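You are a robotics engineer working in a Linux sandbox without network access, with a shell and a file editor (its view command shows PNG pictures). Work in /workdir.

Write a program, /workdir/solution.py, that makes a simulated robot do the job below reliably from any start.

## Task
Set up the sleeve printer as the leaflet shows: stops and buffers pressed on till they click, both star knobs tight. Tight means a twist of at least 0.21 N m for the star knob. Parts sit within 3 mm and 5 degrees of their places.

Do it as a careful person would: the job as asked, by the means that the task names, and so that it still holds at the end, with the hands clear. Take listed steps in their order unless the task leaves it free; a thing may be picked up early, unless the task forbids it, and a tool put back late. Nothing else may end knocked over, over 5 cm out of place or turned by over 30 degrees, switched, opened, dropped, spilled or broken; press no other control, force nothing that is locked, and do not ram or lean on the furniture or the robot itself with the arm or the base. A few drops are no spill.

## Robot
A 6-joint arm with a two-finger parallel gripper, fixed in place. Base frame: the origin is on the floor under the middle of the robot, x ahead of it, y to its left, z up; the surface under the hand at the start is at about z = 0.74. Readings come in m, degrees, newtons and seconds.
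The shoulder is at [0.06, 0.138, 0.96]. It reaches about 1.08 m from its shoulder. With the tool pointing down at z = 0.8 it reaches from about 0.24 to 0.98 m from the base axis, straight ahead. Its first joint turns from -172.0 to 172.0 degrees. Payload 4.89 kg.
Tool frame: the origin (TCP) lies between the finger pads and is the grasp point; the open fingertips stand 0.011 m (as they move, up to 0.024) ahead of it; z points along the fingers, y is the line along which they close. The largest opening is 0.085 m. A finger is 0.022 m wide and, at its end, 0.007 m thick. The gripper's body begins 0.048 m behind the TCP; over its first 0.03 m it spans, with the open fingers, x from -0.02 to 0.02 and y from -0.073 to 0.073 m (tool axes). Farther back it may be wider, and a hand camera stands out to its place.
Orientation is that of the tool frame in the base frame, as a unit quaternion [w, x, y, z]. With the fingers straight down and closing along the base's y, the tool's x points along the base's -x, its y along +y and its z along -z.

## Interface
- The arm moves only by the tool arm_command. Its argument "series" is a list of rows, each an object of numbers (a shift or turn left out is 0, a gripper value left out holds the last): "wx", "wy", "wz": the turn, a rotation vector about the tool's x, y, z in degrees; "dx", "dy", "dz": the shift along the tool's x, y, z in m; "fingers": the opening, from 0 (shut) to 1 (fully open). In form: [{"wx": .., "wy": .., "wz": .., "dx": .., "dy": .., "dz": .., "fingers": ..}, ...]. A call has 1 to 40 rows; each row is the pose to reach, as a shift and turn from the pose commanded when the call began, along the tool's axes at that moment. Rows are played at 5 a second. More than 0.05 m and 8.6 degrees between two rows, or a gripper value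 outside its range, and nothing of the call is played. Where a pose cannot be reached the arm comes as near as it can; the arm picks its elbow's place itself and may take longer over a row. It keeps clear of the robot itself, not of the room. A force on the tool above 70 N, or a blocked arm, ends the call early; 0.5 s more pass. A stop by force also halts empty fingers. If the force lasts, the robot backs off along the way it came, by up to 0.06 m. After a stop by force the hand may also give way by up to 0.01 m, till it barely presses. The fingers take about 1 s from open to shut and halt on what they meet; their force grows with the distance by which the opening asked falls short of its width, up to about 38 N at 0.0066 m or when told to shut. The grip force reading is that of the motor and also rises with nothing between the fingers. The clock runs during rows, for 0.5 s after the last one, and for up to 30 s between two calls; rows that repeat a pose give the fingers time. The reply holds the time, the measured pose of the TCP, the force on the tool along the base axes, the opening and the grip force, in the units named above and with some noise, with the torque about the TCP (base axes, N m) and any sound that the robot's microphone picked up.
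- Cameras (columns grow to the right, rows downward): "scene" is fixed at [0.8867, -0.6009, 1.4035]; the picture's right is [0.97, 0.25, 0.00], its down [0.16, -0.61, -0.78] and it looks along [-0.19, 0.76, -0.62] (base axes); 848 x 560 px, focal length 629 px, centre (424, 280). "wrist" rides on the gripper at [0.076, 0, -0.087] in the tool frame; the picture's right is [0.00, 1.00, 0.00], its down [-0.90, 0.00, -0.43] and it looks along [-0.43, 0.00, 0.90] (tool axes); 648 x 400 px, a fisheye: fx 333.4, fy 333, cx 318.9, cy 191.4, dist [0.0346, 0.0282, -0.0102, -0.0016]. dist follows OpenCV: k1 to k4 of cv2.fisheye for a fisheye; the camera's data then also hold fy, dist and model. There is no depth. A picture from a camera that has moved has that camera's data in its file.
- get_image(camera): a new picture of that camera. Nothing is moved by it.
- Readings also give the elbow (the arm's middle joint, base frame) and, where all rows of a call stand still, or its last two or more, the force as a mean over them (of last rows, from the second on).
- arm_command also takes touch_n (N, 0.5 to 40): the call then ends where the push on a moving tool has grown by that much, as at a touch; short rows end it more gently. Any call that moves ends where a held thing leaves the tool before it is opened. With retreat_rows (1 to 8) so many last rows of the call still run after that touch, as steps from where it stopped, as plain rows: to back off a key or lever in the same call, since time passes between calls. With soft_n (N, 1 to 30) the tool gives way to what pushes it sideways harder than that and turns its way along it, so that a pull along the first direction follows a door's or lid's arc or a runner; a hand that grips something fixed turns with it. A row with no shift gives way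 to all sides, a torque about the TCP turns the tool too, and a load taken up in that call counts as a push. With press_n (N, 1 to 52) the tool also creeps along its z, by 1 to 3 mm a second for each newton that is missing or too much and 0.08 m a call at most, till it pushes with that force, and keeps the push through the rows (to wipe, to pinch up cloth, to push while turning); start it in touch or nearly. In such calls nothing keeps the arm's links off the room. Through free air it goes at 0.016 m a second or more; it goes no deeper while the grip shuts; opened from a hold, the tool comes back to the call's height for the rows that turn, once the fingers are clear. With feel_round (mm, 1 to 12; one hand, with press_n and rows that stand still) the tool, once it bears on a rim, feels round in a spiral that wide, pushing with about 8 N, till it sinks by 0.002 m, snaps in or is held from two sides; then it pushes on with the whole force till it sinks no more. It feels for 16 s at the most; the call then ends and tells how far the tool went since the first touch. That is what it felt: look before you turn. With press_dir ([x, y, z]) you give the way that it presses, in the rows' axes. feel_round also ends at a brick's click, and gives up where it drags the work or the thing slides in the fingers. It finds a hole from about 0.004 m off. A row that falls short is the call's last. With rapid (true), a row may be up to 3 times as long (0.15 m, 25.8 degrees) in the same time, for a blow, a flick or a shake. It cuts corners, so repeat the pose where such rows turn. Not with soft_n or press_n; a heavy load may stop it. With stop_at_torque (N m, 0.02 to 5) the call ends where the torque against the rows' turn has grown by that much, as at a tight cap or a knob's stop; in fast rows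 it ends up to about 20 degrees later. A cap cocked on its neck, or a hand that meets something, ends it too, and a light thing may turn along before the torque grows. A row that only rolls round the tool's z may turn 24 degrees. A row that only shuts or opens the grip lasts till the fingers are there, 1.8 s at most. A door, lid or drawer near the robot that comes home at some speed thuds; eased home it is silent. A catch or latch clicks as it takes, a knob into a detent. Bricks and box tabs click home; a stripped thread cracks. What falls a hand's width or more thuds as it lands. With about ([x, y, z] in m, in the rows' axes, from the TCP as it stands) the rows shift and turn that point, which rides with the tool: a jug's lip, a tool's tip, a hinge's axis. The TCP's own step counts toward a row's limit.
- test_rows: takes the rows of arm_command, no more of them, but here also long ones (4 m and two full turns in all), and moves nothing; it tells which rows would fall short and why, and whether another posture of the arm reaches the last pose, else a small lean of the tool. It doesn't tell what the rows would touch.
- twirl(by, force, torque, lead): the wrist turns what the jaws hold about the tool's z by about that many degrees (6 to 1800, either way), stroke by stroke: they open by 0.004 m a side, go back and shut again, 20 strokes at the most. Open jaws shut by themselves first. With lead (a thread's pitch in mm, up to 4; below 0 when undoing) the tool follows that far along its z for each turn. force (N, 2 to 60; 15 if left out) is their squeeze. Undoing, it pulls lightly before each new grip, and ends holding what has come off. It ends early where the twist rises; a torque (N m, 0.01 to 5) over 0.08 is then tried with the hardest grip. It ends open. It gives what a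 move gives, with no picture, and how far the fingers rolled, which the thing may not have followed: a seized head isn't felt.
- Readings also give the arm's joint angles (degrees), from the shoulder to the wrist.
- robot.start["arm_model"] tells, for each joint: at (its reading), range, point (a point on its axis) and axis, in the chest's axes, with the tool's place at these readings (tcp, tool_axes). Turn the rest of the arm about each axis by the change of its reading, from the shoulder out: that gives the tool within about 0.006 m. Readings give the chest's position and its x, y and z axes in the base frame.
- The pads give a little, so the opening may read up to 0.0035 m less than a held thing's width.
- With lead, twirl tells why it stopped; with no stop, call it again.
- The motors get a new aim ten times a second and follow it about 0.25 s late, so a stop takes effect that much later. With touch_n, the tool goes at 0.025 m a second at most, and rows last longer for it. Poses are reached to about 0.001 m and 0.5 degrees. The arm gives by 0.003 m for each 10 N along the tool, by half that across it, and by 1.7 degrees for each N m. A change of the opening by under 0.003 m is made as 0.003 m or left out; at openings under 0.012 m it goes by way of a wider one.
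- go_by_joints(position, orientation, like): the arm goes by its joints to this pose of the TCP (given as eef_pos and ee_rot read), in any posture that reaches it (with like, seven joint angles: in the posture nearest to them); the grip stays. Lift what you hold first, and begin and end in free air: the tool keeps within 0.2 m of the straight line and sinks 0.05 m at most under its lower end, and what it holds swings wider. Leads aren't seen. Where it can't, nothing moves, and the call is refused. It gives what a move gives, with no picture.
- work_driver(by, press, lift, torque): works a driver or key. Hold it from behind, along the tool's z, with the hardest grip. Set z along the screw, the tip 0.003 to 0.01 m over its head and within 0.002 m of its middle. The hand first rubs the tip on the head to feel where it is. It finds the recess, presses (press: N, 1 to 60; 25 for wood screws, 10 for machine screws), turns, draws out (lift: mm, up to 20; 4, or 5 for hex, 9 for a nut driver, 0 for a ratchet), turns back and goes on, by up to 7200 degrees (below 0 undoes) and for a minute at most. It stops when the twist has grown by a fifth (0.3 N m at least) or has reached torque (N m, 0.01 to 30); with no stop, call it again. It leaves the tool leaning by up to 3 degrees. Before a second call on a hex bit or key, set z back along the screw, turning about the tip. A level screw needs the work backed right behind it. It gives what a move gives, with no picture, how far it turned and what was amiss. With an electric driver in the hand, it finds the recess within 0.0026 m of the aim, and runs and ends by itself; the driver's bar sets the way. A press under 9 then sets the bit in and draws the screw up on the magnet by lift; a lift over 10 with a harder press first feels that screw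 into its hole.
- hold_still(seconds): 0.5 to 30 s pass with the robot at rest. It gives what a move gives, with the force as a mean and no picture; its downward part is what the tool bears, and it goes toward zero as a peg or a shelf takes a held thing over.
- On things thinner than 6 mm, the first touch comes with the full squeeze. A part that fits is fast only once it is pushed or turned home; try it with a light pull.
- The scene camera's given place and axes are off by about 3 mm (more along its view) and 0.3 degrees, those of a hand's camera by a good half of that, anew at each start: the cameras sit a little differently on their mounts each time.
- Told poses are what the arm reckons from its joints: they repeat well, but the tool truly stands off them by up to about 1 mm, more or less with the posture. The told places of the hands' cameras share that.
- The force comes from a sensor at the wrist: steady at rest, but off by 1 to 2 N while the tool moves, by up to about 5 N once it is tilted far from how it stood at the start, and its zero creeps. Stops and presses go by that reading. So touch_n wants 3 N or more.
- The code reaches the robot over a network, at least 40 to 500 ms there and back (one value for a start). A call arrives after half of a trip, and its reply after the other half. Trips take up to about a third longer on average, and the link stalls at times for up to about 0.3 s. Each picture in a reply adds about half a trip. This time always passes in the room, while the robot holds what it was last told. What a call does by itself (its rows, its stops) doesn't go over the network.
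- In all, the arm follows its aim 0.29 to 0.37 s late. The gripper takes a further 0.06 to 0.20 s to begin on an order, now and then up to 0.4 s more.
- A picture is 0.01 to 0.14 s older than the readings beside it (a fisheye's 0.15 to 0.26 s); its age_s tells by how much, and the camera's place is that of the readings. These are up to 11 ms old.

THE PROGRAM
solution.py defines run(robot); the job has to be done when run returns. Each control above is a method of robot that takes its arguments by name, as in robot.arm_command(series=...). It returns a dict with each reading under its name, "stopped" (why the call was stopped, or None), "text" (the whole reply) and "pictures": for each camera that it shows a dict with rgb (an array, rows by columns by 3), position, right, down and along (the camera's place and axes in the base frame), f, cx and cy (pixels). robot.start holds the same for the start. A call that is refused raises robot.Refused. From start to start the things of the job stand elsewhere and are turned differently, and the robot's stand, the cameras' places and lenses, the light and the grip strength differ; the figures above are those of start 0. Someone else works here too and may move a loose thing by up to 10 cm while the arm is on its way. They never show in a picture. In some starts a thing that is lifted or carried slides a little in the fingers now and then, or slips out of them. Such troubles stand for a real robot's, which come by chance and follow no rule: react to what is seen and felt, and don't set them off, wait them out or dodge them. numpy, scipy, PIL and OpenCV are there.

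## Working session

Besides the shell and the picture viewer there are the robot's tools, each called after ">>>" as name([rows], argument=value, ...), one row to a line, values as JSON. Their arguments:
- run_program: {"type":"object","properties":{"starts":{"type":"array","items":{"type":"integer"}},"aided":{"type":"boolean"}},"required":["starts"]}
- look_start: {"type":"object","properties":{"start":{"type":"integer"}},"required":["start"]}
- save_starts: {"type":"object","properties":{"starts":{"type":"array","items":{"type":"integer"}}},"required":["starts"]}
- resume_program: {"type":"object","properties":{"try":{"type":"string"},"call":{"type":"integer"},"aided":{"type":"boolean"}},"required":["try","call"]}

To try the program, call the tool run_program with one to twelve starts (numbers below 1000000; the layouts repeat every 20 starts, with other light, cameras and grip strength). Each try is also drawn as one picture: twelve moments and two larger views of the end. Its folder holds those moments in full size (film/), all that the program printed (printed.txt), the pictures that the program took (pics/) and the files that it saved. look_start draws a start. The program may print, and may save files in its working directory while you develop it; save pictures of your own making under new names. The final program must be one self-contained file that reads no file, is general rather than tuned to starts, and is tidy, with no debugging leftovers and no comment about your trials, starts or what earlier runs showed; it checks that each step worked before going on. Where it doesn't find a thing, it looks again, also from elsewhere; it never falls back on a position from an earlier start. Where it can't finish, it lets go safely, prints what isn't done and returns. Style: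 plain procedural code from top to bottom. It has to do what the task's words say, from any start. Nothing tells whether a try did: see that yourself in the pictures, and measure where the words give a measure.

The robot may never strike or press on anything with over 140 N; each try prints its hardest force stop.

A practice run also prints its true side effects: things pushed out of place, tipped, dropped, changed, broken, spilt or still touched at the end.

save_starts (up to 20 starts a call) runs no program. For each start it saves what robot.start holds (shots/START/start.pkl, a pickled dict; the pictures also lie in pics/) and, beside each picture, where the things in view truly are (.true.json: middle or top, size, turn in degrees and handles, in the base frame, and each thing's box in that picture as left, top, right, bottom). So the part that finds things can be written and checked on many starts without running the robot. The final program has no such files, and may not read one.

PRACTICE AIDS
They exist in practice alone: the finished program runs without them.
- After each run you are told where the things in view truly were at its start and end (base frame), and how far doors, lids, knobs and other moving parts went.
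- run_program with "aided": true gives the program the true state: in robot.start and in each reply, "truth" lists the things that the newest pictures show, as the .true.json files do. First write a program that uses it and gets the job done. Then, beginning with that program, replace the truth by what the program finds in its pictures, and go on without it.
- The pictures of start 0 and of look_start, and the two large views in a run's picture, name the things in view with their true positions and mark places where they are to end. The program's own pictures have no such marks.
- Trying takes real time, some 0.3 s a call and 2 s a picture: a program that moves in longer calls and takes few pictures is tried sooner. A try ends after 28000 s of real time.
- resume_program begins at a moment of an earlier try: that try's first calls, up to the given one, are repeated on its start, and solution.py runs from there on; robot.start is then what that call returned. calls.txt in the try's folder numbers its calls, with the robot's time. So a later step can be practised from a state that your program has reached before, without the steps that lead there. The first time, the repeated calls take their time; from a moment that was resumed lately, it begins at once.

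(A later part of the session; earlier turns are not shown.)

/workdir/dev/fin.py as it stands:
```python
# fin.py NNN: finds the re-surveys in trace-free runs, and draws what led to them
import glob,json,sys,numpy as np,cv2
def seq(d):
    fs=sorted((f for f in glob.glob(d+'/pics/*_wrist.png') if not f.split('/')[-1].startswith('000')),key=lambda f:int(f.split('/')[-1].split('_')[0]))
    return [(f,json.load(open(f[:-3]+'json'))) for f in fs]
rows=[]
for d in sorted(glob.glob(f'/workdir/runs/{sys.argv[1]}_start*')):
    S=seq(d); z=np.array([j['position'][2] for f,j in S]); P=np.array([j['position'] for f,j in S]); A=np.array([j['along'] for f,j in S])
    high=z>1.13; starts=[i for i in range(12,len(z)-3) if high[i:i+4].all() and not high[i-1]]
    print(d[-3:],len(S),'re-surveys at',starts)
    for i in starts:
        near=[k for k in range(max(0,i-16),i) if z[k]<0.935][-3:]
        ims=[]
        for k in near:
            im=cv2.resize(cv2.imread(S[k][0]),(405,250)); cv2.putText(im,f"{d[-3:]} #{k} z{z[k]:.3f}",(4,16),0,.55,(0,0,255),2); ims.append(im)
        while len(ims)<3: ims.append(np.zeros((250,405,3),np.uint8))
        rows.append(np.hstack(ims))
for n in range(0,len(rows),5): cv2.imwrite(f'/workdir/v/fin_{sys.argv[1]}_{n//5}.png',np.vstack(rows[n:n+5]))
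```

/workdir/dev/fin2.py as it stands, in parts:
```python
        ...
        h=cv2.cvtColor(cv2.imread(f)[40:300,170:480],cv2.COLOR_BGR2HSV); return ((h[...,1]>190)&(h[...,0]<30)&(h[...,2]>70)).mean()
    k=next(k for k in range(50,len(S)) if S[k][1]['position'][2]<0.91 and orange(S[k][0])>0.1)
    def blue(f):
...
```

View /workdir/v/fin3.png

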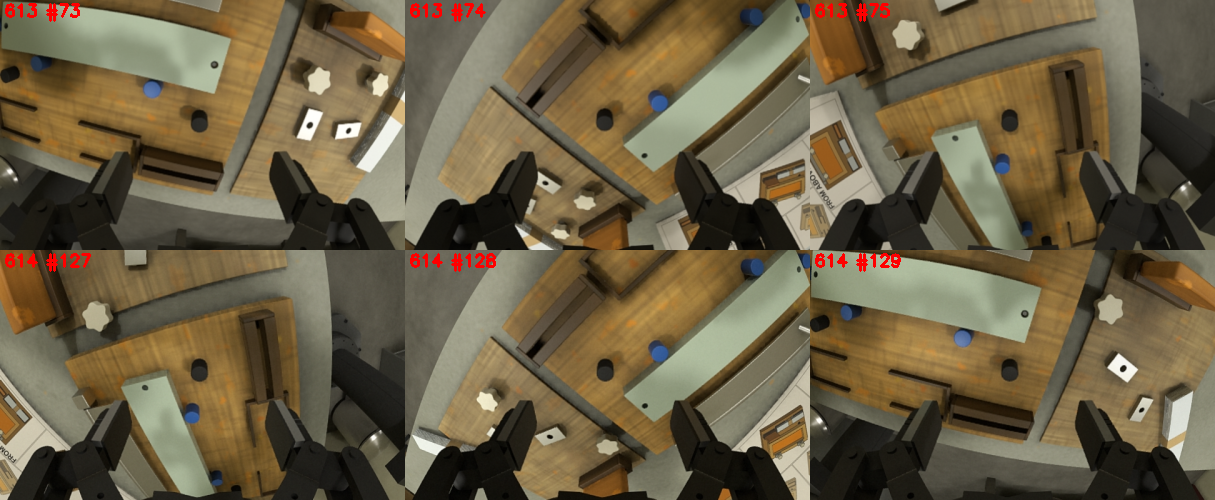

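>>> run_program(starts=[623,624,625,626,627,628,629,630,631,632,633,634], aided=false)

```text
start 623: the program ran to its end; ended at 2120 s after 758 calls; force stops 0; side effects: none; picture: runs/043_start623/film.png
truly, at the start (base frame, m): printer base middle [0.569, 0.11, 0.765], turned -45.0 degrees; printing bed middle [0.428, 0.311, 0.755], turned 49.0 degrees; orange screen middle [0.245, 0.416, 0.757], turned 84.0 degrees; clamp plate middle [0.733, -0.084, 0.75], turned -47.0 degrees; clamp plate middle [0.788, -0.142, 0.75], turned -47.0 degrees; small squeegee middle [0.85, -0.015, 0.788], turned -47.0 degrees; blank sleeve pack middle [0.833, -0.253, 0.756], turned -143.0 degrees; register stop middle [0.651, -0.116, 0.755], turned -74.0 degrees; register stop middle [0.712, -0.17, 0.755], turned -93.0 degrees; register stop middle [0.794, -0.096, 0.755], turned 119.0 degrees; rubber buffer middle [0.945, -0.091, 0.756], turned -180.0 degrees; rubber buffer middle [0.838, -0.164, 0.756], turned 136.0 degrees; star knob middle [0.773, -0.022, 0.758], turned -160.0 degrees; star knob middle [0.882, -0.089, 0.758], turned -154.0 degrees
truly, at the end (base frame, m): printer base middle [0.569, 0.11, 0.765], turned -45.0 degrees; orange screen middle [0.597, 0.136, 0.798], turned -45.0 degrees; clamp plate middle [0.576, 0.244, 0.814], turned -45.0 degrees; clamp plate middle [0.704, 0.117, 0.814], turned -45.0 degrees; small squeegee middle [0.588, -0.042, 0.809], turned -45.0 degrees; blank sleeve pack middle [0.467, 0.08, 0.777], turned 135.0 degrees; rubber buffer middle [0.64, 0.004, 0.777], turned -130.0 degrees; rubber buffer middle [0.463, 0.18, 0.777], turned 160.0 degrees; star knob middle [0.576, 0.244, 0.83], turned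 176.0 degrees; star knob middle [0.704, 0.117, 0.83], turned -65.0 degrees; press parts board middle [0.8, -0.138, 0.754], turned -47.0 degrees
truly, parts that move: hinge plate turns from 0 (shut) to 100 (open) degrees: -0 at the start, -0 to -0 on the way, -0 at the end
The printer is set up.

start 624: the program ran to its end; ended at 3351 s after 1266 calls; force stops 0; side effects: none; picture: runs/043_start624/film.png
truly, at the start (base frame, m): printer base middle [0.675, 0.145, 0.765], turned -45.0 degrees; printing bed middle [0.535, 0.336, 0.755], turned 47.0 degrees; orange screen middle [0.385, 0.508, 0.757], turned 106.0 degrees; clamp plate middle [0.885, 0.045, 0.75], turned 119.0 degrees; clamp plate middle [0.922, -0.099, 0.75], turned -82.0 degrees; small squeegee middle [0.958, 0.039, 0.788], turned -45.0 degrees; blank sleeve pack middle [0.96, -0.161, 0.756], turned 45.0 degrees; register stop middle [1.018, -0.016, 0.755], turned -30.0 degrees; register stop middle [0.839, -0.187, 0.755], turned -16.0 degrees; register stop middle [0.865, -0.143, 0.755], turned 12.0 degrees; rubber buffer middle [0.775, -0.18, 0.75], turned -126.0 degrees; rubber buffer middle [0.815, -0.117, 0.756], turned 48.0 degrees; star knob middle [0.751, -0.117, 0.758], turned 35.0 degrees; star knob middle [0.924, -0.012, 0.758], turned -70.0 degrees; hinge plate middle [0.755, 0.225, 0.787], turned to -0.0 degrees (shut 0.0, open 100.0); screen board middle [0.467, 0.398, 0.743], turned -43.0 degrees
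truly, at the end (base frame, m): printer base middle [0.675, 0.145, 0.765], turned -45.0 degrees; orange screen middle [0.702, 0.172, 0.798], turned -45.0 degrees; clamp plate middle [0.683, 0.28, 0.814], turned 135.0 degrees; clamp plate middle [0.81, 0.152, 0.814], turned -45.0 degrees; small squeegee middle [0.693, -0.006, 0.809], turned -45.0 degrees; blank sleeve pack middle [0.573, 0.115, 0.777], turned -45.0 degrees; rubber buffer middle [0.746, 0.039, 0.777], turned -133.0 degrees; rubber buffer middle [0.57, 0.216, 0.777], turned -4.0 degrees; star knob middle [0.81, 0.152, 0.83], turned 176.0 degrees; star knob middle [0.683, 0.28, 0.83], turned -123.0 degrees; press parts board middle [0.912, -0.085, 0.754], turned -45.0 degrees
truly, parts that move: hinge plate turns from 0 (shut) to 100 (open) degrees: -0 at the start, -0 to 0.4 on the way, -0 at the end
The printer is set up.

start 625: the program ran to its end; ended at 2111 s after 683 calls; force stops 0; side effects: none; picture: runs/043_start625/film.png
truly, at the start (base frame, m): printer base middle [0.65, 0.046, 0.765], turned 133.0 degrees; printing bed middle [0.524, 0.316, 0.755], turned 46.0 degrees; orange screen middle [0.432, 0.481, 0.757], turned 54.0 degrees; clamp plate middle [0.844, -0.104, 0.75], turned -45.0 degrees; clamp plate middle [0.9, -0.161, 0.75], turned -45.0 degrees; small squeegee middle [0.958, -0.032, 0.788], turned -45.0 degrees; blank sleeve pack middle [0.933, -0.251, 0.756], turned 36.0 degrees; register stop middle [0.757, -0.177, 0.755], turned 135.0 degrees; register stop middle [0.821, -0.217, 0.755], turned -47.0 degrees; register stop middle [1.006, -0.115, 0.755], turned -156.0 degrees; rubber buffer middle [0.831, -0.158, 0.756], turned 147.0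 degrees; rubber buffer middle [0.791, -0.231, 0.756], turned 39.0 degrees; star knob middle [0.887, -0.06, 0.758], turned 135.0 degrees; star knob middle [0.94, -0.113, 0.758], turned 135.0 degrees; hinge plate middle [0.567, -0.031, 0.787], turned to -0.0 degrees (shut 0.0, open 100.0)
truly, at the end (base frame, m): printer base middle [0.65, 0.046, 0.765], turned 133.0 degrees; orange screen middle [0.622, 0.02, 0.798], turned 133.0 degrees; clamp plate middle [0.638, -0.088, 0.814], turned -47.0 degrees; clamp plate middle [0.515, 0.043, 0.814], turned -47.0 degrees; small squeegee middle [0.637, 0.199, 0.809], turned -47.0 degrees; blank sleeve pack middle [0.754, 0.072, 0.777], turned -47.0 degrees; register stop middle [0.719, -0.083, 0.777], turned 112.0 degrees; star knob middle [0.638, -0.088, 0.83], turned 53.0 degrees; star knob middle [0.515, 0.043, 0.83], turned 113.0 degrees; hinge plate middle [0.567, -0.031, 0.787], turned to -0.0 degrees (shut 0.0, open 100.0); printer leaflet middle [0.919, 0.275, 0.873], turned -54.0 degrees; screen board middle [0.458, 0.381, 0.743], turned -44.0 degrees
truly, parts that move: hinge plate turns from 0 (shut) to 100 (open) degrees: -0 at the start, -0 to -0 on the way, -0 at the end
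The printer is set up.

start 626: the program ran to its end; ended at 2104 s after 754 calls; force stops 0; side effects: none; picture: runs/043_start626/film.png
truly, at the start (base frame, m): printer base middle [0.64, 0.11, 0.765], turned -45.0 degrees; printing bed middle [0.502, 0.301, 0.755], turned 44.0 degrees; orange screen middle [0.405, 0.4, 0.757], turned 44.0 degrees; clamp plate middle [0.808, -0.069, 0.75], turned -45.0 degrees; clamp plate middle [0.878, -0.158, 0.75], turned 133.0 degrees; small squeegee middle [0.923, 0.004, 0.788], turned -45.0 degrees; blank sleeve pack middle [1.013, -0.143, 0.756], turned -142.0 degrees; register stop middle [0.855, -0.015, 0.755], turned 126.0 degrees; register stop middle [0.759, -0.179, 0.755], turned 135.0 degrees; register stop middle [0.829, -0.206, 0.755], turned 176.0 degrees; rubber buffer middle [0.699, -0.186, 0.749], turned 134.0 degrees; rubber buffer middle [0.82, -0.139, 0.756], turned -49.0 degrees; star knob middle [0.761, -0.116, 0.758], turned 62.0 degrees; star knob middle [0.928, -0.077, 0.758], turned 70.0 degrees
truly, at the end (base frame, m): printer base middle [0.64, 0.11, 0.765], turned -45.0 degrees; orange screen middle [0.666, 0.137, 0.798], turned -45.0 degrees; clamp plate middle [0.646, 0.244, 0.814], turned -45.0 degrees; clamp plate middle [0.775, 0.117, 0.814], turned 135.0 degrees; small squeegee middle [0.659, -0.042, 0.809], turned -45.0 degrees; blank sleeve pack middle [0.537, 0.08, 0.777], turned 135.0 degrees; rubber buffer middle [0.711, 0.004, 0.777], turned 106.0 degrees; rubber buffer middle [0.534, 0.181, 0.777], turned -23.0 degrees; star knob middle [0.647, 0.244, 0.83], turned 55.0 degrees; star knob middle [0.774, 0.117, 0.83], turned -7.0 degrees; press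 parts board middle [0.877, -0.12, 0.754], turned -45.0 degrees
truly, parts that move: hinge plate turns from 0 (shut) to 100 (open) degrees: -0 at the start, -0 to -0 on the way, -0 at the end
The printer is set up.

start 627: the program ran to its end; ended at 2209 s after 816 calls; force stops 0; side effects: none; picture: runs/043_start627/film.png
truly, at the start (base frame, m): printer base middle [0.64, 0.18, 0.765], turned -45.0 degrees; printing bed middle [0.458, 0.393, 0.755], turned 46.0 degrees; orange screen middle [0.36, 0.49, 0.757], turned 46.0 degrees; clamp plate middle [1.015, 0.009, 0.75], turned 83.0 degrees; clamp plate middle [0.829, -0.112, 0.75], turned 168.0 degrees; small squeegee middle [0.923, 0.074, 0.788], turned -45.0 degrees; blank sleeve pack middle [0.925, -0.126, 0.756], turned 45.0 degrees; register stop middle [0.789, -0.204, 0.749], turned 160.0 degrees; register stop middle [0.783, -0.131, 0.755], turned -139.0 degrees; register stop middle [0.868, -0.043, 0.755], turned 48.0 degrees; rubber buffer middle [0.807, 0.016, 0.756], turned 122.0 degrees; rubber buffer middle [0.798, -0.069, 0.756], turned 135.0 degrees; star knob middle [0.851, 0.068, 0.758], turned -101.0 degrees; star knob middle [0.88, 0.016, 0.758], turned 114.0 degrees; hinge plate middle [0.72, 0.26, 0.787], turned to -0.0 degrees (shut 0.0, open 100.0); press parts board middle [0.877, -0.05, 0.754], turned -45.0 degrees
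truly, at the end (base frame, m): printer base middle [0.64, 0.18, 0.765], turned -45.0 degrees; orange screen middle [0.667, 0.208, 0.798], turned -45.0 degrees; clamp plate middle [0.775, 0.188, 0.814], turned 135.0 degrees; clamp plate middle [0.647, 0.315, 0.814], turned 135.0 degrees; small squeegee middle [0.659, 0.029, 0.809], turned -45.0 degrees; blank sleeve pack middle [0.536, 0.151, 0.777], turned -45.0 degrees; rubber buffer middle [0.534, 0.251, 0.777], turned 144.0 degrees; rubber buffer middle [0.711, 0.075, 0.777], turned 147.0 degrees; star knob middle [0.647, 0.315, 0.83], turned -125.0 degrees; star knob middle [0.775, 0.188, 0.83], turned 56.0 degrees; press parts board middle [0.877, -0.05, 0.754], turned -45.0 degrees
truly, parts that move: hinge plate turns from 0 (shut) to 100 (open) degrees: -0 at the start, -0 to 0.1 on the way, -0 at the end
The printer is set up.

start 628: the program ran to its end; ended at 2940 s after 1085 calls; force stops 0; side effects: none; picture: runs/043_start628/film.png
truly, at the start (base frame, m): printer base middle [0.499, 0.18, 0.765], turned -45.0 degrees; printing bed middle [0.306, 0.351, 0.755], turned 40.0 degrees; orange screen middle [0.177, 0.515, 0.757], turned -81.0 degrees; clamp plate middle [0.62, 0.001, 0.75], turned -50.0 degrees; clamp plate middle [0.723, -0.054, 0.75], turned -45.0 degrees; small squeegee middle [0.781, 0.074, 0.788], turned -45.0 degrees; blank sleeve pack middle [0.766, -0.149, 0.756], turned 43.0 degrees; register stop middle [0.537, -0.091, 0.749], turned 133.0 degrees; register stop middle [0.617, -0.108, 0.755], turned 135.0 degrees; register stop middle [0.703, -0.092, 0.755], turned -60.0 degrees; rubber buffer middle [0.614, -0.057, 0.756], turned 70.0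 degrees; rubber buffer middle [0.744, -0.098, 0.756], turned 33.0 degrees; star knob middle [0.743, 0.045, 0.758], turned 112.0 degrees; star knob middle [0.801, -0.021, 0.758], turned 88.0 degrees; hinge plate middle [0.578, 0.26, 0.787], turned to -0.0 degrees (shut 0.0, open 100.0); printer leaflet middle [0.686, 0.424, 0.873], turned -43.0 degrees
truly, at the end (base frame, m): printer base middle [0.498, 0.18, 0.765], turned -45.0 degrees; orange screen middle [0.526, 0.208, 0.798], turned -45.0 degrees; clamp plate middle [0.506, 0.315, 0.814], turned -45.0 degrees; clamp plate middle [0.633, 0.188, 0.814], turned -45.0 degrees; small squeegee middle [0.517, 0.029, 0.809], turned -45.0 degrees; blank sleeve pack middle [0.395, 0.151, 0.777], turned -45.0 degrees; rubber buffer middle [0.393, 0.251, 0.777], turned 105.0 degrees; rubber buffer middle [0.569, 0.074, 0.777], turned 65.0 degrees; star knob middle [0.506, 0.315, 0.83], turned 55.0 degrees; star knob middle [0.633, 0.188, 0.83], turned 56.0 degrees; press parts board middle [0.735, -0.05, 0.754], turned -45.0 degrees
truly, parts that move: hinge plate turns from 0 (shut) to 100 (open) degrees: -0 at the start, -0 to -0 on the way, -0 at the end
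The printer is set up.

start 629: the program ran to its end; ended at 2243 s after 801 calls; force stops 0; side effects: none; picture: runs/043_start629/film.png
truly, at the start (base frame, m): printer base middle [0.605, 0.145, 0.765], turned -45.0 degrees; printing bed middle [0.413, 0.33, 0.755], turned 43.0 degrees; orange screen middle [0.308, 0.408, 0.757], turned -143.0 degrees; clamp plate middle [0.83, -0.247, 0.75], turned -87.0 degrees; clamp plate middle [0.823, -0.068, 0.75], turned -48.0 degrees; small squeegee middle [0.887, 0.039, 0.788], turned -45.0 degrees; blank sleeve pack middle [0.957, -0.142, 0.756], turned 93.0 degrees; register stop middle [0.762, -0.054, 0.755], turned 99.0 degrees; register stop middle [0.723, -0.144, 0.755], turned 135.0 degrees; register stop middle [0.761, -0.181, 0.755], turned 135.0 degrees; rubber buffer middle [0.677, -0.048, 0.752], turned 25.0 degrees; rubber buffer middle [0.792, -0.134, 0.756], turned -172.0 degrees; star knob middle [0.795, 0.025, 0.758], turned 163.0 degrees; star knob middle [0.87, -0.042, 0.758], turned 135.0 degrees
truly, at the end (base frame, m): printer base middle [0.604, 0.145, 0.765], turned -45.0 degrees; orange screen middle [0.631, 0.172, 0.798], turned -45.0 degrees; clamp plate middle [0.738, 0.153, 0.814], turned -45.0 degrees; clamp plate middle [0.612, 0.28, 0.814], turned -45.0 degrees; small squeegee middle [0.623, -0.006, 0.809], turned -45.0 degrees; blank sleeve pack middle [0.502, 0.116, 0.777], turned 135.0 degrees; rubber buffer middle [0.676, 0.039, 0.777], turned 45.0 degrees; rubber buffer middle [0.499, 0.216, 0.777], turned -130.0 degrees; star knob middle [0.612, 0.28, 0.83], turned 175.0 degrees; star knob middle [0.739, 0.152, 0.83], turned 116.0 degrees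; press parts board middle [0.841, -0.085, 0.754], turned -45.0 degrees
truly, parts that move: hinge plate turns from 0 (shut) to 100 (open) degrees: -0 at the start, -0 to -0 on the way, -0 at the end
The printer is set up.

start 630: the program ran to its end; ended at 2061 s after 761 calls; force stops 0; side effects: none; picture: runs/043_start630/film.png
truly, at the start (base frame, m): printer base middle [0.605, 0.286, 0.765], turned -45.0 degrees; printing bed middle [0.441, 0.483, 0.755], turned 44.0 degrees; orange screen middle [0.338, 0.673, 0.757], turned -151.0 degrees; clamp plate middle [0.749, 0.111, 0.75], turned 27.0 degrees; clamp plate middle [0.829, 0.052, 0.75], turned -45.0 degrees; small squeegee middle [0.887, 0.18, 0.788], turned -45.0 degrees; blank sleeve pack middle [0.89, -0.02, 0.756], turned 45.0 degrees; register stop middle [0.68, 0.066, 0.755], turned -152.0 degrees; register stop middle [0.93, 0.117, 0.755], turned 48.0 degrees; register stop middle [0.793, -0.028, 0.755], turned 6.0 degrees; rubber buffer middle [0.782, 0.199, 0.749], turned 40.0 degrees; rubber buffer middle [0.776, 0.023, 0.756], turned -113.0 degrees; star knob middle [0.817, 0.152, 0.758], turned 135.0 degrees; star knob middle [0.903, 0.076, 0.758], turned 147.0 degrees
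truly, at the end (base frame, m): printer base middle [0.605, 0.286, 0.765], turned -45.0 degrees; orange screen middle [0.632, 0.313, 0.798], turned -45.0 degrees; clamp plate middle [0.613, 0.421, 0.814], turned -45.0 degrees; clamp plate middle [0.739, 0.294, 0.814], turned -45.0 degrees; small squeegee middle [0.624, 0.135, 0.809], turned -45.0 degrees; blank sleeve pack middle [0.502, 0.256, 0.777], turned -45.0 degrees; star knob middle [0.612, 0.421, 0.83], turned 115.0 degrees; star knob middle [0.739, 0.294, 0.83], turned 174.0 degrees; press parts board middle [0.841, 0.057, 0.754], turned -45.0 degrees; hinge plate middle [0.684, 0.366, 0.787], turned to -0.0 degrees (shut 0.0, open 100.0)
truly, parts that move: hinge plate turns from 0 (shut) to 100 (open) degrees: -0 at the start, -0 to -0 on the way, -0 at the end
The printer is set up.

start 631: the program ran to its end; ended at 2516 s after 911 calls; force stops 0; side effects: none; picture: runs/043_start631/film.png
truly, at the start (base frame, m): printer base middle [0.64, 0.18, 0.765], turned -45.0 degrees; printing bed middle [0.478, 0.425, 0.755], turned 40.0 degrees; orange screen middle [0.298, 0.465, 0.757], turned -145.0 degrees; clamp plate middle [0.793, -0.011, 0.75], turned 31.0 degrees; clamp plate middle [0.88, -0.068, 0.75], turned 127.0 degrees; small squeegee middle [0.923, 0.074, 0.788], turned -45.0 degrees; blank sleeve pack middle [1.02, 0.009, 0.756], turned 55.0 degrees; register stop middle [0.786, -0.203, 0.749], turned -61.0 degrees; register stop middle [0.833, -0.089, 0.755], turned 33.0 degrees; register stop middle [0.862, -0.114, 0.755], turned 119.0 degrees; rubber buffer middle [0.673, -0.054, 0.749], turned -139.0 degrees; rubber buffer middle [0.781, -0.15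, 0.756], turned -148.0 degrees; star knob middle [0.825, 0.1, 0.754], turned 48.0 degrees; star knob middle [0.88, 0.008, 0.758], turned 48.0 degrees; hinge plate middle [0.72, 0.26, 0.787], turned to -0.0 degrees (shut 0.0, open 100.0); screen board middle [0.38, 0.454, 0.743], turned -44.0 degrees
truly, at the end (base frame, m): printer base middle [0.64, 0.18, 0.765], turned -45.0 degrees; orange screen middle [0.667, 0.207, 0.798], turned -45.0 degrees; clamp plate middle [0.647, 0.315, 0.814], turned -45.0 degrees; clamp plate middle [0.774, 0.187, 0.814], turned 135.0 degrees; small squeegee middle [0.659, 0.029, 0.809], turned -45.0 degrees; blank sleeve pack middle [0.537, 0.151, 0.777], turned -45.0 degrees; rubber buffer middle [0.711, 0.075, 0.777], turned -135.0 degrees; rubber buffer middle [0.534, 0.251, 0.777], turned -106.0 degrees; star knob middle [0.774, 0.188, 0.83], turned 56.0 degrees; star knob middle [0.647, 0.315, 0.83], turned -4.0 degrees; press parts board middle [0.877, -0.05, 0.754], turned -45.0 degrees
truly, parts that move: hinge plate turns from 0 (shut) to 100 (open) degrees: -0 at the start, -0 to -0 on the way, -0 at the end
The printer is set up.

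start 632: the program ran to its end; ended at 2532 s after 795 calls; force stops 0; side effects: none; picture: runs/043_start632/film.png
truly, at the start (base frame, m): printer base middle [0.66, 0.017, 0.765], turned -134.0 degrees; printing bed middle [0.542, 0.212, 0.754], turned 62.0 degrees; orange screen middle [0.299, 0.339, 0.757], turned 17.0 degrees; clamp plate middle [0.813, -0.152, 0.75], turned -41.0 degrees; clamp plate middle [0.859, -0.203, 0.75], turned -130.0 degrees; small squeegee middle [0.923, -0.072, 0.788], turned -41.0 degrees; blank sleeve pack middle [0.938, -0.272, 0.756], turned 49.0 degrees; register stop middle [0.776, -0.196, 0.755], turned -114.0 degrees; register stop middle [0.904, -0.125, 0.755], turned 89.0 degrees; register stop middle [0.761, -0.263, 0.755], turned -22.0 degrees; rubber buffer middle [0.801, -0.08, 0.75], turned 128.0 degrees; rubber buffer middle [0.915, -0.207, 0.756], turned 127.0 degrees; star knob middle [1.029, -0.133, 0.758], turned -89.0 degrees; star knob middle [0.869, -0.266, 0.758], turned -28.0 degrees; hinge plate middle [0.741, -0.062, 0.787], turned to -0.0 degrees (shut 0.0, open 100.0)
truly, at the end (base frame, m): printer base middle [0.66, 0.017, 0.765], turned -135.0 degrees; orange screen middle [0.687, -0.01, 0.798], turned -134.0 degrees; clamp plate middle [0.794, 0.011, 0.814], turned 45.0 degrees; clamp plate middle [0.668, -0.118, 0.814], turned -135.0 degrees; small squeegee middle [0.509, -0.002, 0.809], turned 46.0 degrees; blank sleeve pack middle [0.63, 0.12, 0.777], turned 46.0 degrees; star knob middle [0.795, 0.011, 0.83], turned -96.0 degrees; star knob middle [0.669, -0.118, 0.83], turned -35.0 degrees; hinge plate middle [0.741, -0.062, 0.787], turned to -0.0 degrees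 (shut 0.0, open 100.0); screen board middle [0.41, 0.276, 0.743], turned -45.0 degrees; printer leaflet middle [0.852, 0.275, 0.873], turned -49.0 degrees
truly, parts that move: hinge plate turns from 0 (shut) to 100 (open) degrees: -0 at the start, -0 to -0 on the way, -0 at the end
The printer is set up.

start 633: the program ran to its end; ended at 1864 s after 689 calls; force stops 0; side effects: none; picture: runs/043_start633/film.png
truly, at the start (base frame, m): printer base middle [0.605, 0.216, 0.765], turned -45.0 degrees; printing bed middle [0.435, 0.383, 0.755], turned 45.0 degrees; orange screen middle [0.314, 0.576, 0.757], turned 157.0 degrees; clamp plate middle [0.793, 0.022, 0.75], turned 48.0 degrees; clamp plate middle [0.849, -0.021, 0.75], turned -26.0 degrees; small squeegee middle [0.887, 0.11, 0.788], turned -45.0 degrees; blank sleeve pack middle [0.948, -0.038, 0.756], turned -142.0 degrees; register stop middle [0.661, -0.04, 0.755], turned -166.0 degrees; register stop middle [0.784, -0.035, 0.755], turned -134.0 degrees; register stop middle [0.728, -0.079, 0.755], turned 69.0 degrees; rubber buffer middle [0.965, 0.074, 0.756], turned -108.0 degrees; rubber buffer middle [0.82, -0.059, 0.756], turned 126.0 degrees; star knob middle [0.817, 0.081, 0.758], turned 135.0 degrees; star knob middle [0.905, 0.033, 0.758], turned 23.0 degrees
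truly, at the end (base frame, m): printer base middle [0.605, 0.215, 0.765], turned -45.0 degrees; orange screen middle [0.632, 0.242, 0.798], turned -45.0 degrees; clamp plate middle [0.612, 0.35, 0.814], turned -45.0 degrees; clamp plate middle [0.739, 0.223, 0.814], turned -45.0 degrees; small squeegee middle [0.623, 0.064, 0.809], turned -45.0 degrees; blank sleeve pack middle [0.502, 0.186, 0.777], turned 135.0 degrees; rubber buffer middle [0.499, 0.287, 0.777], turned 150.0 degrees; star knob middle [0.612, 0.35, 0.83], turned 114.0 degrees; star knob middle [0.739, 0.223, 0.83], turned -64.0 degrees; press parts board middle [0.841, -0.014, 0.754], turned -45.0 degrees
truly, parts that move: hinge plate turns from 0 (shut) to 100 (open) degrees: -0 at the start, -0 to -0 on the way, -0 at the end
The printer is set up.

start 634: the program ran to its end; ended at 1892 s after 706 calls; force stops 0; side effects: none; picture: runs/043_start634/film.png
truly, at the start (base frame, m): printer base middle [0.675, 0.216, 0.765], turned -45.0 degrees; printing bed middle [0.498, 0.393, 0.755], turned 51.0 degrees; orange screen middle [0.38, 0.558, 0.757], turned 21.0 degrees; clamp plate middle [0.87, 0.028, 0.75], turned 119.0 degrees; clamp plate middle [0.882, -0.061, 0.75], turned 47.0 degrees; small squeegee middle [0.958, 0.11, 0.788], turned -45.0 degrees; blank sleeve pack middle [0.938, -0.176, 0.755], turned 83.0 degrees; register stop middle [0.746, -0.063, 0.755], turned 40.0 degrees; register stop middle [0.846, -0.034, 0.755], turned 145.0 degrees; register stop middle [0.972, -0.012, 0.755], turned 141.0 degrees; rubber buffer middle [1.04, 0.05, 0.756], turned -106.0 degrees; rubber buffer middle [0.832, -0.121, 0.756], turned 172.0 degrees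; star knob middle [0.874, 0.115, 0.758], turned 72.0 degrees; star knob middle [0.8, -0.05, 0.758], turned 141.0 degrees; press parts board middle [0.912, -0.014, 0.754], turned -45.0 degrees
truly, at the end (base frame, m): printer base middle [0.675, 0.216, 0.765], turned -45.0 degrees; orange screen middle [0.702, 0.243, 0.798], turned -45.0 degrees; clamp plate middle [0.682, 0.35, 0.814], turned 135.0 degrees; clamp plate middle [0.81, 0.223, 0.814], turned -45.0 degrees; small squeegee middle [0.693, 0.065, 0.809], turned -45.0 degrees; blank sleeve pack middle [0.572, 0.186, 0.777], turned 135.0 degrees; star knob middle [0.682, 0.35, 0.83], turned 56.0 degrees; star knob middle [0.81, 0.223, 0.83], turned 176.0 degrees; press parts board middle [0.912, -0.014, 0.754], turned -45.0 degrees; hinge plate middle [0.755, 0.296, 0.787], turned to -0.0 degrees (shut 0.0, open 100.0)
truly, parts that move: hinge plate turns from 0 (shut) to 100 (open) degrees: -0 at the start, -0 to 0.4 on the way, -0 at the end
The printer is set up.
```

```bash
cd /workdir; cmp solution.py runs/043_start623/solution.py && echo same; python3 dev/fin.py 043; sed -i 's/orange(S\[k\]\[0\])>0.1)/orange(S[k][0])>0.2)/' dev/fin2.py; python3 dev/fin2.py 043; ls v/fin_043*; for d in runs/043_*; do echo -n "${d: -3}:$(grep -c twirl $d/calls.txt) "; done
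```

```text
same
623 185 re-surveys at [76]
624 320 re-surveys at [103, 219]
625 157 re-surveys at []
626 166 re-surveys at []
627 191 re-surveys at [100]
628 256 re-surveys at [55, 83]
629 175 re-surveys at []
630 174 re-surveys at []
631 201 re-surveys at []
632 194 re-surveys at [67]
633 157 re-surveys at []
634 159 re-surveys at []
v/fin_043_0.png
v/fin_043_1.png
623:6 624:6 625:6 626:6 627:6 628:6 629:6 630:6 631:6 632:6 633:6 634:6 
```

View /workdir/v/fin_043_0.png

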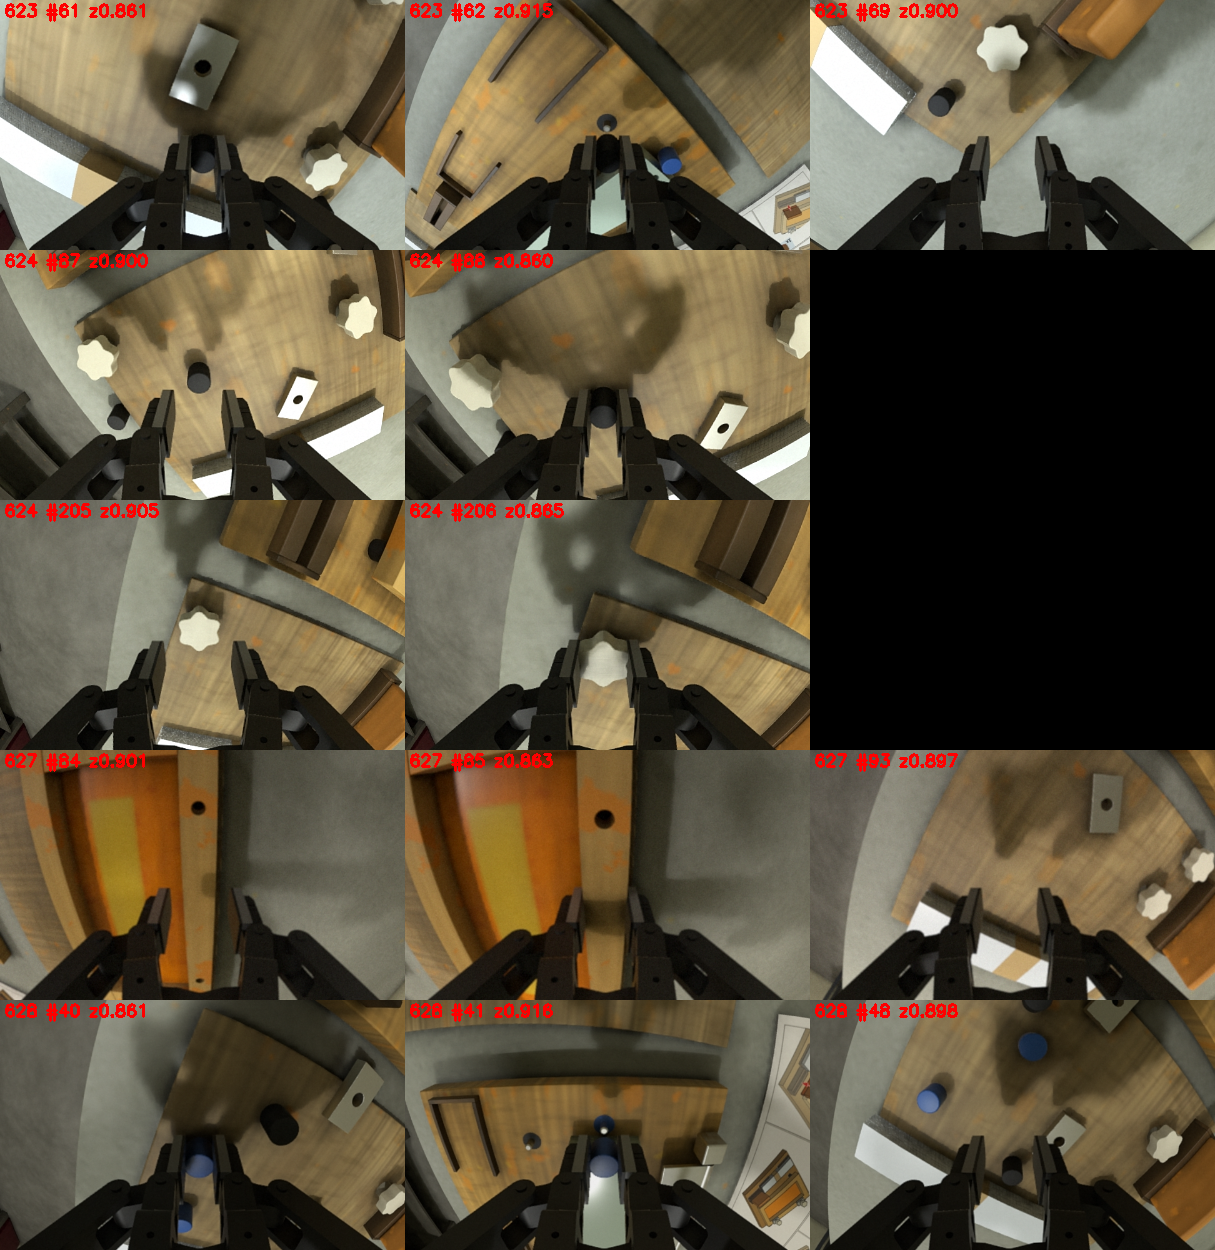

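View /workdir/v/fin_043_1.png

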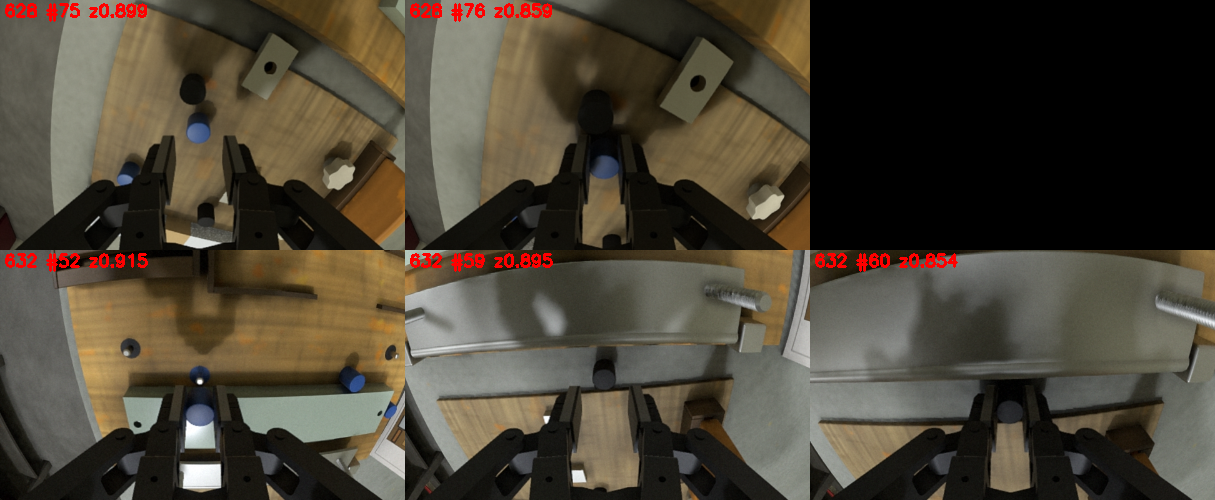

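View /workdir/v/fin2_043.png

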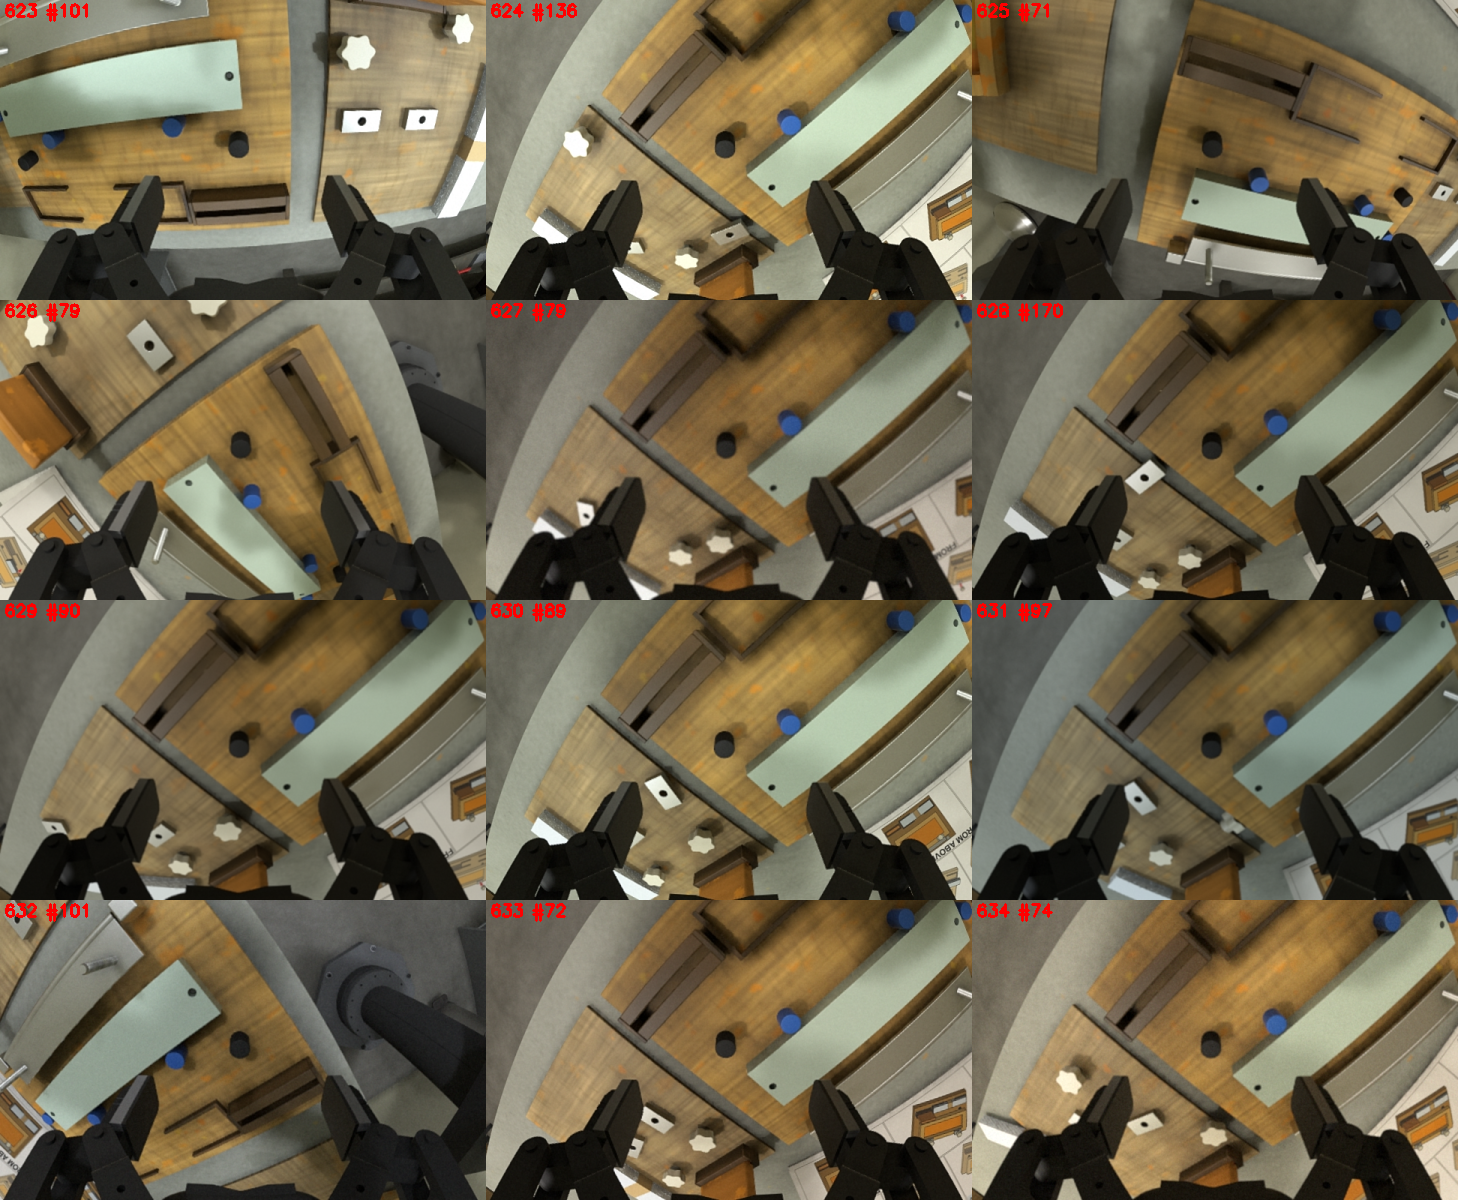

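```bash
cd /workdir && cmp solution.py v/final_a.py && echo "identical to tested build" && wc -l solution.py && python3 -m py_compile solution.py && echo compiles && grep -nE "open\(|pickle|truth|\.save\(|imwrite|np\.load|import " solution.py; ls -d */ | head -30
```

```text
identical to tested build
1728 solution.py
compiles
6:import functools
7:import itertools
9:import cv2
10:import numpy as np
11:from numpy.linalg import inv, norm
12:from scipy.ndimage import maximum_filter1d
13:from scipy.optimize import least_squares
14:from scipy.spatial.transform import Rotation
__pycache__/
dev/
pics/
runs/
shots/
src/
start0/
v/
```

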